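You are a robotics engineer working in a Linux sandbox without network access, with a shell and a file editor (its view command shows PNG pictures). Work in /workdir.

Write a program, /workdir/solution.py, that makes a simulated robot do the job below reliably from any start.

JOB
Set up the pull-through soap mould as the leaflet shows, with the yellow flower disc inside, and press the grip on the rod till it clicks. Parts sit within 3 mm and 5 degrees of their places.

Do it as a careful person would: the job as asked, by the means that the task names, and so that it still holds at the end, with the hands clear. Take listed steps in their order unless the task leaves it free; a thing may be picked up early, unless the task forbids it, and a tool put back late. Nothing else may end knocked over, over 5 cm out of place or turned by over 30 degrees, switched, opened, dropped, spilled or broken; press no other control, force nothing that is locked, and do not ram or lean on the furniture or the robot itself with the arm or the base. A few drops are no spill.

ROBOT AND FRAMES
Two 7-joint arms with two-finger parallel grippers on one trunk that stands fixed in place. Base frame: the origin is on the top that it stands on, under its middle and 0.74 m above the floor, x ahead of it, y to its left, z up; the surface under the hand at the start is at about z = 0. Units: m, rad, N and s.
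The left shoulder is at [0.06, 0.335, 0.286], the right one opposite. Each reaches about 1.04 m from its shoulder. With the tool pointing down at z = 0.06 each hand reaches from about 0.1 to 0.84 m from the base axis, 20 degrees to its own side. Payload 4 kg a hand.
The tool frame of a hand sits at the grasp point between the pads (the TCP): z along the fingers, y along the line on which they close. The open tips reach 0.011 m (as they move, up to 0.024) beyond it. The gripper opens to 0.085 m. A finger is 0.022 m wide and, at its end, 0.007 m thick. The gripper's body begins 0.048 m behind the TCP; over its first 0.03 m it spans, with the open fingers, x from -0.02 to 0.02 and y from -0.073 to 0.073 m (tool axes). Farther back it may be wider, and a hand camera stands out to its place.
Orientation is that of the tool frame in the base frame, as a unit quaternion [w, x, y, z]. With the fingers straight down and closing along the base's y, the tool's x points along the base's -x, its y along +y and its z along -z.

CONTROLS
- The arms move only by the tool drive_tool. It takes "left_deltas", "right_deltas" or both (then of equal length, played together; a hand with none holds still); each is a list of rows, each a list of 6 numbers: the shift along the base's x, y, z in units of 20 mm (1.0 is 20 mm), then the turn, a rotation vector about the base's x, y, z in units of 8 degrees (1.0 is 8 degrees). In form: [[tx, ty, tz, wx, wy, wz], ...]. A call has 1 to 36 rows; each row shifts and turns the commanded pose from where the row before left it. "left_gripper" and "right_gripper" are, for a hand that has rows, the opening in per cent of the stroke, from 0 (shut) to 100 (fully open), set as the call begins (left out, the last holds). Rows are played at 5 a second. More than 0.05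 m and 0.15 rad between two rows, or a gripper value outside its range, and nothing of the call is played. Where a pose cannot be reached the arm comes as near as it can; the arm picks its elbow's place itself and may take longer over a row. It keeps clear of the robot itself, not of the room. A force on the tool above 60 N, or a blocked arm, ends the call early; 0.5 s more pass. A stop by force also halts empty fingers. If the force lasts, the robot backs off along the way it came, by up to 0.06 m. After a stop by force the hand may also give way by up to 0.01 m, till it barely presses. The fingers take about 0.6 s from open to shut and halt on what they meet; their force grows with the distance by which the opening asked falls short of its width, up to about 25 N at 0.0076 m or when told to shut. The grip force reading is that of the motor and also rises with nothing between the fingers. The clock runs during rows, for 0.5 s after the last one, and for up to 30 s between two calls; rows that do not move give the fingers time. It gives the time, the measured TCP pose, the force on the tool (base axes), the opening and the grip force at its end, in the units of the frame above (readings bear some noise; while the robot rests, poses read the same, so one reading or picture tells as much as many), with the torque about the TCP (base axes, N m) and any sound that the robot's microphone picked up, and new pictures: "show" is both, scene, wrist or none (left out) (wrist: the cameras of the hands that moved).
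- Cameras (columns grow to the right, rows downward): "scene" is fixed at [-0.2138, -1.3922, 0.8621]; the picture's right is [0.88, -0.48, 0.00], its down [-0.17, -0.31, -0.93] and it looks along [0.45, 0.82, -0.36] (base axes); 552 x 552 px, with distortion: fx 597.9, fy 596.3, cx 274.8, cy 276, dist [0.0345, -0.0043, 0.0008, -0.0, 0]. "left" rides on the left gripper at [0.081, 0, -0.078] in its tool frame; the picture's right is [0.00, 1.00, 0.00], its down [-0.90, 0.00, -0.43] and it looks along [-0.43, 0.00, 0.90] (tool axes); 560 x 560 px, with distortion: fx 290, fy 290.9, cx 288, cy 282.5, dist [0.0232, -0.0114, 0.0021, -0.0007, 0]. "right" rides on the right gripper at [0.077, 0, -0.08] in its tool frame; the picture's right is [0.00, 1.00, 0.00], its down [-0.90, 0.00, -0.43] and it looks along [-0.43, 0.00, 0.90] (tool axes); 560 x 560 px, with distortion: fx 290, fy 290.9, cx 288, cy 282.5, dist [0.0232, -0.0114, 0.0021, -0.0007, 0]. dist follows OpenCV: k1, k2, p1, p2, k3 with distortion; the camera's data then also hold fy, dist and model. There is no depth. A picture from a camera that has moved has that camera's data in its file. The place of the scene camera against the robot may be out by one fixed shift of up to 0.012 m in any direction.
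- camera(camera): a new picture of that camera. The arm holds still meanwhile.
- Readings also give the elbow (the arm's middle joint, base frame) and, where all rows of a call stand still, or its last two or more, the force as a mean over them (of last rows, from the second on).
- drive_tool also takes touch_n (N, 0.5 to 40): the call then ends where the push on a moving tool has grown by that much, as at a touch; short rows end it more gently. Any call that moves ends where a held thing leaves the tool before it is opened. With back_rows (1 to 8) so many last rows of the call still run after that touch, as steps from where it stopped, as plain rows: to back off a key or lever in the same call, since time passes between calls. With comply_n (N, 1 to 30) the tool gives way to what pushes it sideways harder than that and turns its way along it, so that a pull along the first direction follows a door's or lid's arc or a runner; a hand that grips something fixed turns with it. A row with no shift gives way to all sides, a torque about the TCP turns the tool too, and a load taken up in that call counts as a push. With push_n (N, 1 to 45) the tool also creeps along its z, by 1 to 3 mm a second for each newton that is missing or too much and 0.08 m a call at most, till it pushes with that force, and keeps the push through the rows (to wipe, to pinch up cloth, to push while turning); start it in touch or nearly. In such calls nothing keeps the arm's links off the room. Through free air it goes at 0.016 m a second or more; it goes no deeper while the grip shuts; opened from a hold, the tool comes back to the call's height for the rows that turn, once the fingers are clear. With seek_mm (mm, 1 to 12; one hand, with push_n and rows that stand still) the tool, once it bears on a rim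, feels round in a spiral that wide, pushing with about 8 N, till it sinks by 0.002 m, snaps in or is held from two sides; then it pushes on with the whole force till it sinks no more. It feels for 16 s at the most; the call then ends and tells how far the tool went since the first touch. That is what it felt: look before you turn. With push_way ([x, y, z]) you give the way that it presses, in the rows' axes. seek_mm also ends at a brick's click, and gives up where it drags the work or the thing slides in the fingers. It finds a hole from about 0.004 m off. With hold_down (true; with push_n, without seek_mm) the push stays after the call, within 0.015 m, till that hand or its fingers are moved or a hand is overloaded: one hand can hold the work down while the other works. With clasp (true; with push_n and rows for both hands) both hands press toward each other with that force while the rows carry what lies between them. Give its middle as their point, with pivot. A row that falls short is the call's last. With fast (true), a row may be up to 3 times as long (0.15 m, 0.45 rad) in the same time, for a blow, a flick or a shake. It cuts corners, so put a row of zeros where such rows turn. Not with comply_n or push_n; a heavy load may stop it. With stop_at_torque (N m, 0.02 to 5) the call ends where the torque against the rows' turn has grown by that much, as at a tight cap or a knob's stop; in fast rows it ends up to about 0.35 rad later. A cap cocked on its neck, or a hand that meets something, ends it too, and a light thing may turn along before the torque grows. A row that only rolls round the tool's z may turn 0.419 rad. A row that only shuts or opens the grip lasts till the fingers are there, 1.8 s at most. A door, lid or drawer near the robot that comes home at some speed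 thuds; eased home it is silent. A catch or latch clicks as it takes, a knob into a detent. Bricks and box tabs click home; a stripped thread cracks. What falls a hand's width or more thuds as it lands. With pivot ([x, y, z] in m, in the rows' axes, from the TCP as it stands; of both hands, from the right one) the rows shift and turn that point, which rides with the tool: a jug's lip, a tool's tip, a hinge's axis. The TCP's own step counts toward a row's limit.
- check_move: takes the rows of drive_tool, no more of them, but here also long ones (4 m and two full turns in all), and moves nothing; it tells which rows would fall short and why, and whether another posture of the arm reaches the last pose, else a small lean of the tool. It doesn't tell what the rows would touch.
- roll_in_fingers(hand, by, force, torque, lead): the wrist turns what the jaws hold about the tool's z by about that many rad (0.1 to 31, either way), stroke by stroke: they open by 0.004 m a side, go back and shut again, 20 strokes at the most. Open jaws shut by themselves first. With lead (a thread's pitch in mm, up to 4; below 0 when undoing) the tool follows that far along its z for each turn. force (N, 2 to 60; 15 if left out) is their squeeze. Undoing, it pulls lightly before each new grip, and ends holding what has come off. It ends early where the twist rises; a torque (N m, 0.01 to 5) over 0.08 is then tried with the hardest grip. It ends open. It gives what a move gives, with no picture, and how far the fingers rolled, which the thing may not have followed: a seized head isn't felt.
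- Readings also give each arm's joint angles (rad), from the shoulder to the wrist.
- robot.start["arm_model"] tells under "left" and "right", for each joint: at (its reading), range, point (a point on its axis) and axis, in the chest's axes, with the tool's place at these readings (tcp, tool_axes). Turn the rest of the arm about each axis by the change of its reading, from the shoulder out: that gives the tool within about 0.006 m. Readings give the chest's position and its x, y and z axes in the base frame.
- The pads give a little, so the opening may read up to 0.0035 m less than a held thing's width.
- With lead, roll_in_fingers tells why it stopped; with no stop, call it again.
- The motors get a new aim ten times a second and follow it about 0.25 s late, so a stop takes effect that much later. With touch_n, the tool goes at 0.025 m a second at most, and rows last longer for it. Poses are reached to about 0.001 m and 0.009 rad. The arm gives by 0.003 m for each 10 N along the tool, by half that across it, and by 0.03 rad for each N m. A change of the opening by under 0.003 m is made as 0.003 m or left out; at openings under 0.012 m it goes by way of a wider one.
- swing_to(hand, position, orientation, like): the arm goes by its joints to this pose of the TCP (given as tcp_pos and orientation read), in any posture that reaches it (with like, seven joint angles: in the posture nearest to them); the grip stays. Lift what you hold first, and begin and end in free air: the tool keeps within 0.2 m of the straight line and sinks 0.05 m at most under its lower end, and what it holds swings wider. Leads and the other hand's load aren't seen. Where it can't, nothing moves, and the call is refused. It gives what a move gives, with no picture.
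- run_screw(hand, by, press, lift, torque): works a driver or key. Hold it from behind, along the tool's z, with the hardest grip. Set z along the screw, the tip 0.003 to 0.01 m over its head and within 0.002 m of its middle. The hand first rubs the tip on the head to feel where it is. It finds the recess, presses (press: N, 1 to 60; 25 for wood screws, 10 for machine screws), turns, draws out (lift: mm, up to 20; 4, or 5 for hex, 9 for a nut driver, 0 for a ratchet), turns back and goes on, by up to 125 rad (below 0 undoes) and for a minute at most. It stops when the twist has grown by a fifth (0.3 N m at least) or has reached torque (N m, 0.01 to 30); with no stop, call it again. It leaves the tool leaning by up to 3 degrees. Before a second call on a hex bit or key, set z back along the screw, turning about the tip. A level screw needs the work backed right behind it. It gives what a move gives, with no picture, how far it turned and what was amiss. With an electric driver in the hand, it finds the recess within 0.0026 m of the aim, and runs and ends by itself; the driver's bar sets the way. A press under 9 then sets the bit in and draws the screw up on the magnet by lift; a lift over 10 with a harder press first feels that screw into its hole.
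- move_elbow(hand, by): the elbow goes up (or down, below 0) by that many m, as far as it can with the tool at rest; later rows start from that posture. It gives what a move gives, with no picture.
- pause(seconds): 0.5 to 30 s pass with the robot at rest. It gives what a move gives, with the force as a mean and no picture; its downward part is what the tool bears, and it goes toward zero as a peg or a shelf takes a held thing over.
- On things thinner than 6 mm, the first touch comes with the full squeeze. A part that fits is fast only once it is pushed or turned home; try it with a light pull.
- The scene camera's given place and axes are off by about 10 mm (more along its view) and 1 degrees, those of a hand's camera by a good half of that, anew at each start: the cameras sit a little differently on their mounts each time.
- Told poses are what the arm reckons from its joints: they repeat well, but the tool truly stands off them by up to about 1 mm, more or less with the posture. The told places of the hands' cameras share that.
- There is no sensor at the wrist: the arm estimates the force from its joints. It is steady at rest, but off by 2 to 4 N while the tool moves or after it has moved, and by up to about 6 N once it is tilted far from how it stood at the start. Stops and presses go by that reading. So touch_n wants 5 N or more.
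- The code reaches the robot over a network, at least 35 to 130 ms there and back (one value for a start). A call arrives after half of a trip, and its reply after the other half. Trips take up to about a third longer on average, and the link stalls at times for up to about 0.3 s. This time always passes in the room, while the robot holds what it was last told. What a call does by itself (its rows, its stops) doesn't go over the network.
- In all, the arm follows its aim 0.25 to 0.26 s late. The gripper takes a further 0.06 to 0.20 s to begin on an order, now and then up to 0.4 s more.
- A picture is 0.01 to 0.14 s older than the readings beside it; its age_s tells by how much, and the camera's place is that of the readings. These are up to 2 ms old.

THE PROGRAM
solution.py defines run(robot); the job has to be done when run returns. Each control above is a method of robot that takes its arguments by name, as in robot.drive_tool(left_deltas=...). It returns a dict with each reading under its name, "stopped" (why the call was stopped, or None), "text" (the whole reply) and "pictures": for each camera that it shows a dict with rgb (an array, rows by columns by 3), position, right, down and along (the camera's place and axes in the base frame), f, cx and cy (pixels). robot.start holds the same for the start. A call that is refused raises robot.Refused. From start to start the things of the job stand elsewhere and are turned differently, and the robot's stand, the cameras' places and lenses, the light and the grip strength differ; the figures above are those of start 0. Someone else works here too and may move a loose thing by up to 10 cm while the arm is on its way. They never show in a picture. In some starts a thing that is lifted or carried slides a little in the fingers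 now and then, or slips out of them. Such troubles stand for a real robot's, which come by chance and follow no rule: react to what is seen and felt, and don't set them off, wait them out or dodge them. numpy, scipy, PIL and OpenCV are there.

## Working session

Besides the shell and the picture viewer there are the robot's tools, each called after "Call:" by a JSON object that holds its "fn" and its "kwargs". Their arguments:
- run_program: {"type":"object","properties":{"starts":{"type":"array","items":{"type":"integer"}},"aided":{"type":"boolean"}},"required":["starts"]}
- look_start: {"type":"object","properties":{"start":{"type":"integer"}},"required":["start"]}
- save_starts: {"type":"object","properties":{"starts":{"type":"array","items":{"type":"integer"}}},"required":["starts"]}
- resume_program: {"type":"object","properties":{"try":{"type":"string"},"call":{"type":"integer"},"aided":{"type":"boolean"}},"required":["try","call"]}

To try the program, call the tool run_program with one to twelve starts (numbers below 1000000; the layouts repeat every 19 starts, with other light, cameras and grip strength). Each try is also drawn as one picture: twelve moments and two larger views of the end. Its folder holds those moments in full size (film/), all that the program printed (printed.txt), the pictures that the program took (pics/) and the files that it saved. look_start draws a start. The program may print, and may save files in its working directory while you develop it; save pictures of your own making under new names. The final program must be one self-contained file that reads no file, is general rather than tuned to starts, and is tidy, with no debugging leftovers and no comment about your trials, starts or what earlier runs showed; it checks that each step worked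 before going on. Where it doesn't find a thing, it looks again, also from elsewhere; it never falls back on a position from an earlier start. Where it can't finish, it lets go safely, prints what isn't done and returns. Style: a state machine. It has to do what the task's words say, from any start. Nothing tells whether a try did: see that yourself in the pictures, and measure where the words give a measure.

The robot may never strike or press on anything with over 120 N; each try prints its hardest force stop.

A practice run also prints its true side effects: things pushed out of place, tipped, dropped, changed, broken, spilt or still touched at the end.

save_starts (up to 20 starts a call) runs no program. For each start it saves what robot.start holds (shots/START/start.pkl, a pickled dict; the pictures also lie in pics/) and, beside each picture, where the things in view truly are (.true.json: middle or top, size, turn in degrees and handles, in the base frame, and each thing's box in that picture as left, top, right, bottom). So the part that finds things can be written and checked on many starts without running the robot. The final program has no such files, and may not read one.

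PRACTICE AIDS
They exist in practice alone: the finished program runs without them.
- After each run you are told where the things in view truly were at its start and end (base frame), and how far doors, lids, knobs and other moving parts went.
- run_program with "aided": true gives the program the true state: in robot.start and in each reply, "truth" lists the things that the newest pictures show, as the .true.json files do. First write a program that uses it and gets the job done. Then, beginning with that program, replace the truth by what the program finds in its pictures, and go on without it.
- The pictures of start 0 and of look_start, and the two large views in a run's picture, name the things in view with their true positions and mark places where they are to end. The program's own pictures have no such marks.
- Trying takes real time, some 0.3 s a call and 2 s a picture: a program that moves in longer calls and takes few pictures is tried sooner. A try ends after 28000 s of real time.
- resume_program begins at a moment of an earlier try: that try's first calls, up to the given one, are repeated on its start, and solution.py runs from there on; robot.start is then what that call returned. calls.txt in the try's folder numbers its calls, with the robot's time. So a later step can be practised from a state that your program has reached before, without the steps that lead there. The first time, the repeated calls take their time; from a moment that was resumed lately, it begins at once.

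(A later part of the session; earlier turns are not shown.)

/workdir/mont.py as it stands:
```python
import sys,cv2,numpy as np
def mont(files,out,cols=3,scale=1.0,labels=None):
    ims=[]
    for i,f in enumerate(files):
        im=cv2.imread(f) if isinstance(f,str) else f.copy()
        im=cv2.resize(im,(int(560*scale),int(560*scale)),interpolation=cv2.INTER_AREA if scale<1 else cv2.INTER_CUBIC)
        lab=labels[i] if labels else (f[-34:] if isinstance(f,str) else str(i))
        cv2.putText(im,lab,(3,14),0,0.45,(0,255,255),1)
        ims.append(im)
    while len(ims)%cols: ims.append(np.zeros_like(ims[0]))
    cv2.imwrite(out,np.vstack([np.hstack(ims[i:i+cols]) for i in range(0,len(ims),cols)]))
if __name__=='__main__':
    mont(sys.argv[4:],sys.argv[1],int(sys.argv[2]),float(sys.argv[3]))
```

```bash
cd /workdir; head -26 runs/018_start5/printed.txt | cut -c1-230; python3 - <<'E'
import pstats
p=pstats.Stats('runs/018_start5/prof.out'); p.sort_stats('cumtime')
import io,sys
s=io.StringIO(); p.stream=s; p.print_stats(42); print('\n'.join(l[:130] for l in s.getvalue().split('\n')[2:]))
from mont import mont
d='runs/018_start5/'
mont([d+f for f in ('fit09_0.jpg','fit10_0.jpg','fit19_0.jpg','fit19_1.jpg','fit20_0.jpg','fit20_1.jpg','fit21_0.jpg','fit21_1.jpg')],'v/a.png',4,0.7)
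E
```

```text
== saved survey at call 21
  fit1 #25 t72 | cap d[-0.3, 0.5, 0.1] 0.2° tilt 0.2 sup 0.73/324 err[-0.6, 0.3, 0.3] T0
  fit2 #27 t74 | cap d[0.1, -0.2, 0.1] 0.1° tilt 0.3 sup 0.74/380 err[-0.5, 0.1, 0.4] T0
  fit3 #36 t84 | cap d[0.6, -0.8, 0.5] 0.3° tilt 0.4 sup 0.66/447 err[-0.9, -0.5, 0.6] T0
cap right opening 0.0563 lean 0 real 84
  fit4 #45 t102 | cap d[0.4, 0.5, 0.3] 1.9° tilt 1.8 sup 0.58/275 err[-0.3, -0.7, 0.6] T0 | foot d[0.5, -0.4, 0.8] 0.4° tilt 0.1 sup 0.43/783 err[-0.2, -0.1, 0.1] T0
== saved over_cap at call 49
   #50 drive_tool stopped in row 5 (right hand): the force on the tool changed by as much as was asked; the commanded pose now lies on the row's line, as far along as the tool got
seat True [0.1, 0.9, 2.9] [ 3.1 -1.2  0.9]
   press 10 1.9 [-0.4 -0.1] [-1.3 -2.3 11.2] 0.0493 []
   press 18 -0.3 [-0.7  1. ] [-2.1 -4.2 18.6] 0.0465 []
   press 26 -0.5 [-0.8  1.2] [-3.3 -6.3 26.6] 0.0468 []
   press 34 -0.6 [0.4 1. ] [-3.5 -9.5 39.7] 0.0468 []
   #67 drive_tool stopped in row 7 (right hand): the held thing left the tool; the commanded pose is now the measured one
   press 42 -16.4 [-4.   5.9] [ 0.1 -2.7  3.5] 0.0521 []
  fit5 #72 t150 | cap d[0.3, 0.7, 0.4] 0.6° tilt 0.6 sup 0.72/535 err[-0.9, 0.6, 0.6] T0 | foot d[-0.3, 0.6, -0.5] 0.2° tilt 0.1 sup 0.60/890 err[-0.5, 0.4, -0.4] T0
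RESULT cap [0.5, 0.1, 0.9] 0.8
== saved done_cap at call 72
  fit6 #75 t158 | rod d[-0.3, 0.8, -0.0] 0.1° tilt 89.8 sup 0.51/242 err[-0.0, 0.8, 0.3] T90
  fit7 #77 t159 | rod d[0.1, 0.1, 0.0] 0.1° tilt 89.8 sup 0.47/278 err[0.0, 0.9, 0.4] T90
  fit8 #86 t169 | rod d[0.5, -0.4, 0.8] 0.4° tilt 89.9 sup 0.53/229 err[-0.1, 0.6, 1.4] T90
rod right opening 0.0056 lean 23 real 181
  fit9 #99 t201 | rod d[-1.4, 0.2, 0.3] 0.2° tilt 0.7 sup 0.38/257 err[-0.3, 0.3, 0.0] T1 | cap d[0.0, -0.9, -0.4] 0.5° tilt 0.8 sup 0.56/309 err[-0.9, -0.4, 0.2] T0
== saved over_rod at call 104
   #105 drive_tool stopped in row 8 (right hand): the force on the tool changed by as much as was asked; the commanded pose now lies on the row's line, as far along as the tool got
seat True [-0.6, 0.8, 0.9] [ 2.4 -1.   0.5]
         15657745 function calls (15641924 primitive calls) in 51.850 seconds

   Ordered by: cumulative time
   List reduced from 587 to 42 due to restriction <42>

   ncalls  tottime  percall  cumtime  percall filename:lineno(function)
        1    0.006    0.006   51.850   51.850 solution.py:9(go)
       18    0.017    0.001   20.916    1.162 /workdir/core.py:1151(look_around)
       34    0.008    0.000   19.384    0.570 /workdir/core.py:1131(go)
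        1    0.000    0.000   18.958   18.958 /workdir/core.py:1184(calibrate)
        4    0.001    0.000   17.777    4.444 /workdir/core.py:1347(insert)
        5    0.002    0.000   16.407    3.281 /workdir/core.py:1334(line_up)
       10    0.001    0.000   13.997    1.400 /workdir/core.py:735(find)
       14    0.007    0.000   13.114    0.937 /workdir/core.py:727(sketches)
       44    0.002    0.000   11.756    0.267 /workdir/core.py:1120(travel)
       52    0.085    0.002   11.296    0.217 /workdir/core.py:859(path)
       74    0.042    0.001   11.278    0.152 /workdir/core.py:836(options)
     4198    0.017    0.000   10.699    0.003 {built-in method builtins.sum}
     4486    0.684    0.000   10.527    0.002 /workdir/core.py:802(clearance)
     3665    0.080    0.000    9.886    0.003 /workdir/core.py:864(free)
     4441    0.489    0.000    9.852    0.002 /workdir/core.py:823(links_room)
     4230    0.013    0.000    9.766    0.002 /workdir/core.py:832(room)
20336/16158    0.019    0.000    9.717    0.001 {built-in method builtins.all}
     7843    0.015    0.000    9.696    0.001 /workdir/core.py:869(<genexpr>)
   852005    9.393    0.000    9.393    0.000 {method 'reduce' of 'numpy.ufunc' objects}
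   146511    1.630    0.000    8.684    0.000 /workdir/core.py:759(distance)
       63    0.086    0.001    7.087    0.112 /workdir/core.py:555(fit)
    20583    5.187    0.000    7.002    0.000 /workdir/core.py:257(hit)
       64    0.001    0.000    6.431    0.100 /workdir/core.py:645(settle)
     2109    0.004    0.000    6.342    0.003 /workdir/core.py:655(<lambda>)
     2179    0.003    0.000    6.328    0.003 /workdir/core.py:641(area)
    15806    0.114    0.000    6.317    0.000 /workdir/core.py:642(<genexpr>)
        4    0.002    0.001    6.206    1.551 /workdir/core.py:1305(fetch)
        4    0.001    0.000    6.072    1.518 /workdir/core.py:1395(inspect)
     3701    0.448    0.000    5.758    0.002 /workdir/core.py:347(hidden)
        8    0.002    0.000    5.009    0.626 /workdir/core.py:1282(pickings)
       14    0.094    0.007    4.667    0.333 /workdir/core.py:682(guesses)
     1656    0.105    0.000    4.597    0.003 /workdir/core.py:500(edges)
   174764    3.081    0.000    4.477    0.000 /workdir/core.py:771(distance)
      262    0.003    0.000    4.371    0.017 /workdir/core.py:690(tally)
     2619    0.061    0.000    4.352    0.002 /workdir/core.py:692(<genexpr>)
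     1097    0.755    0.001    4.209    0.004 /workdir/core.py:164(follow)
     6355    2.449    0.000    4.069    0.001 /workdir/core.py:395(project)
     1973    0.005    0.000    3.916    0.002 /workdir/core.py:413(hidden)
```

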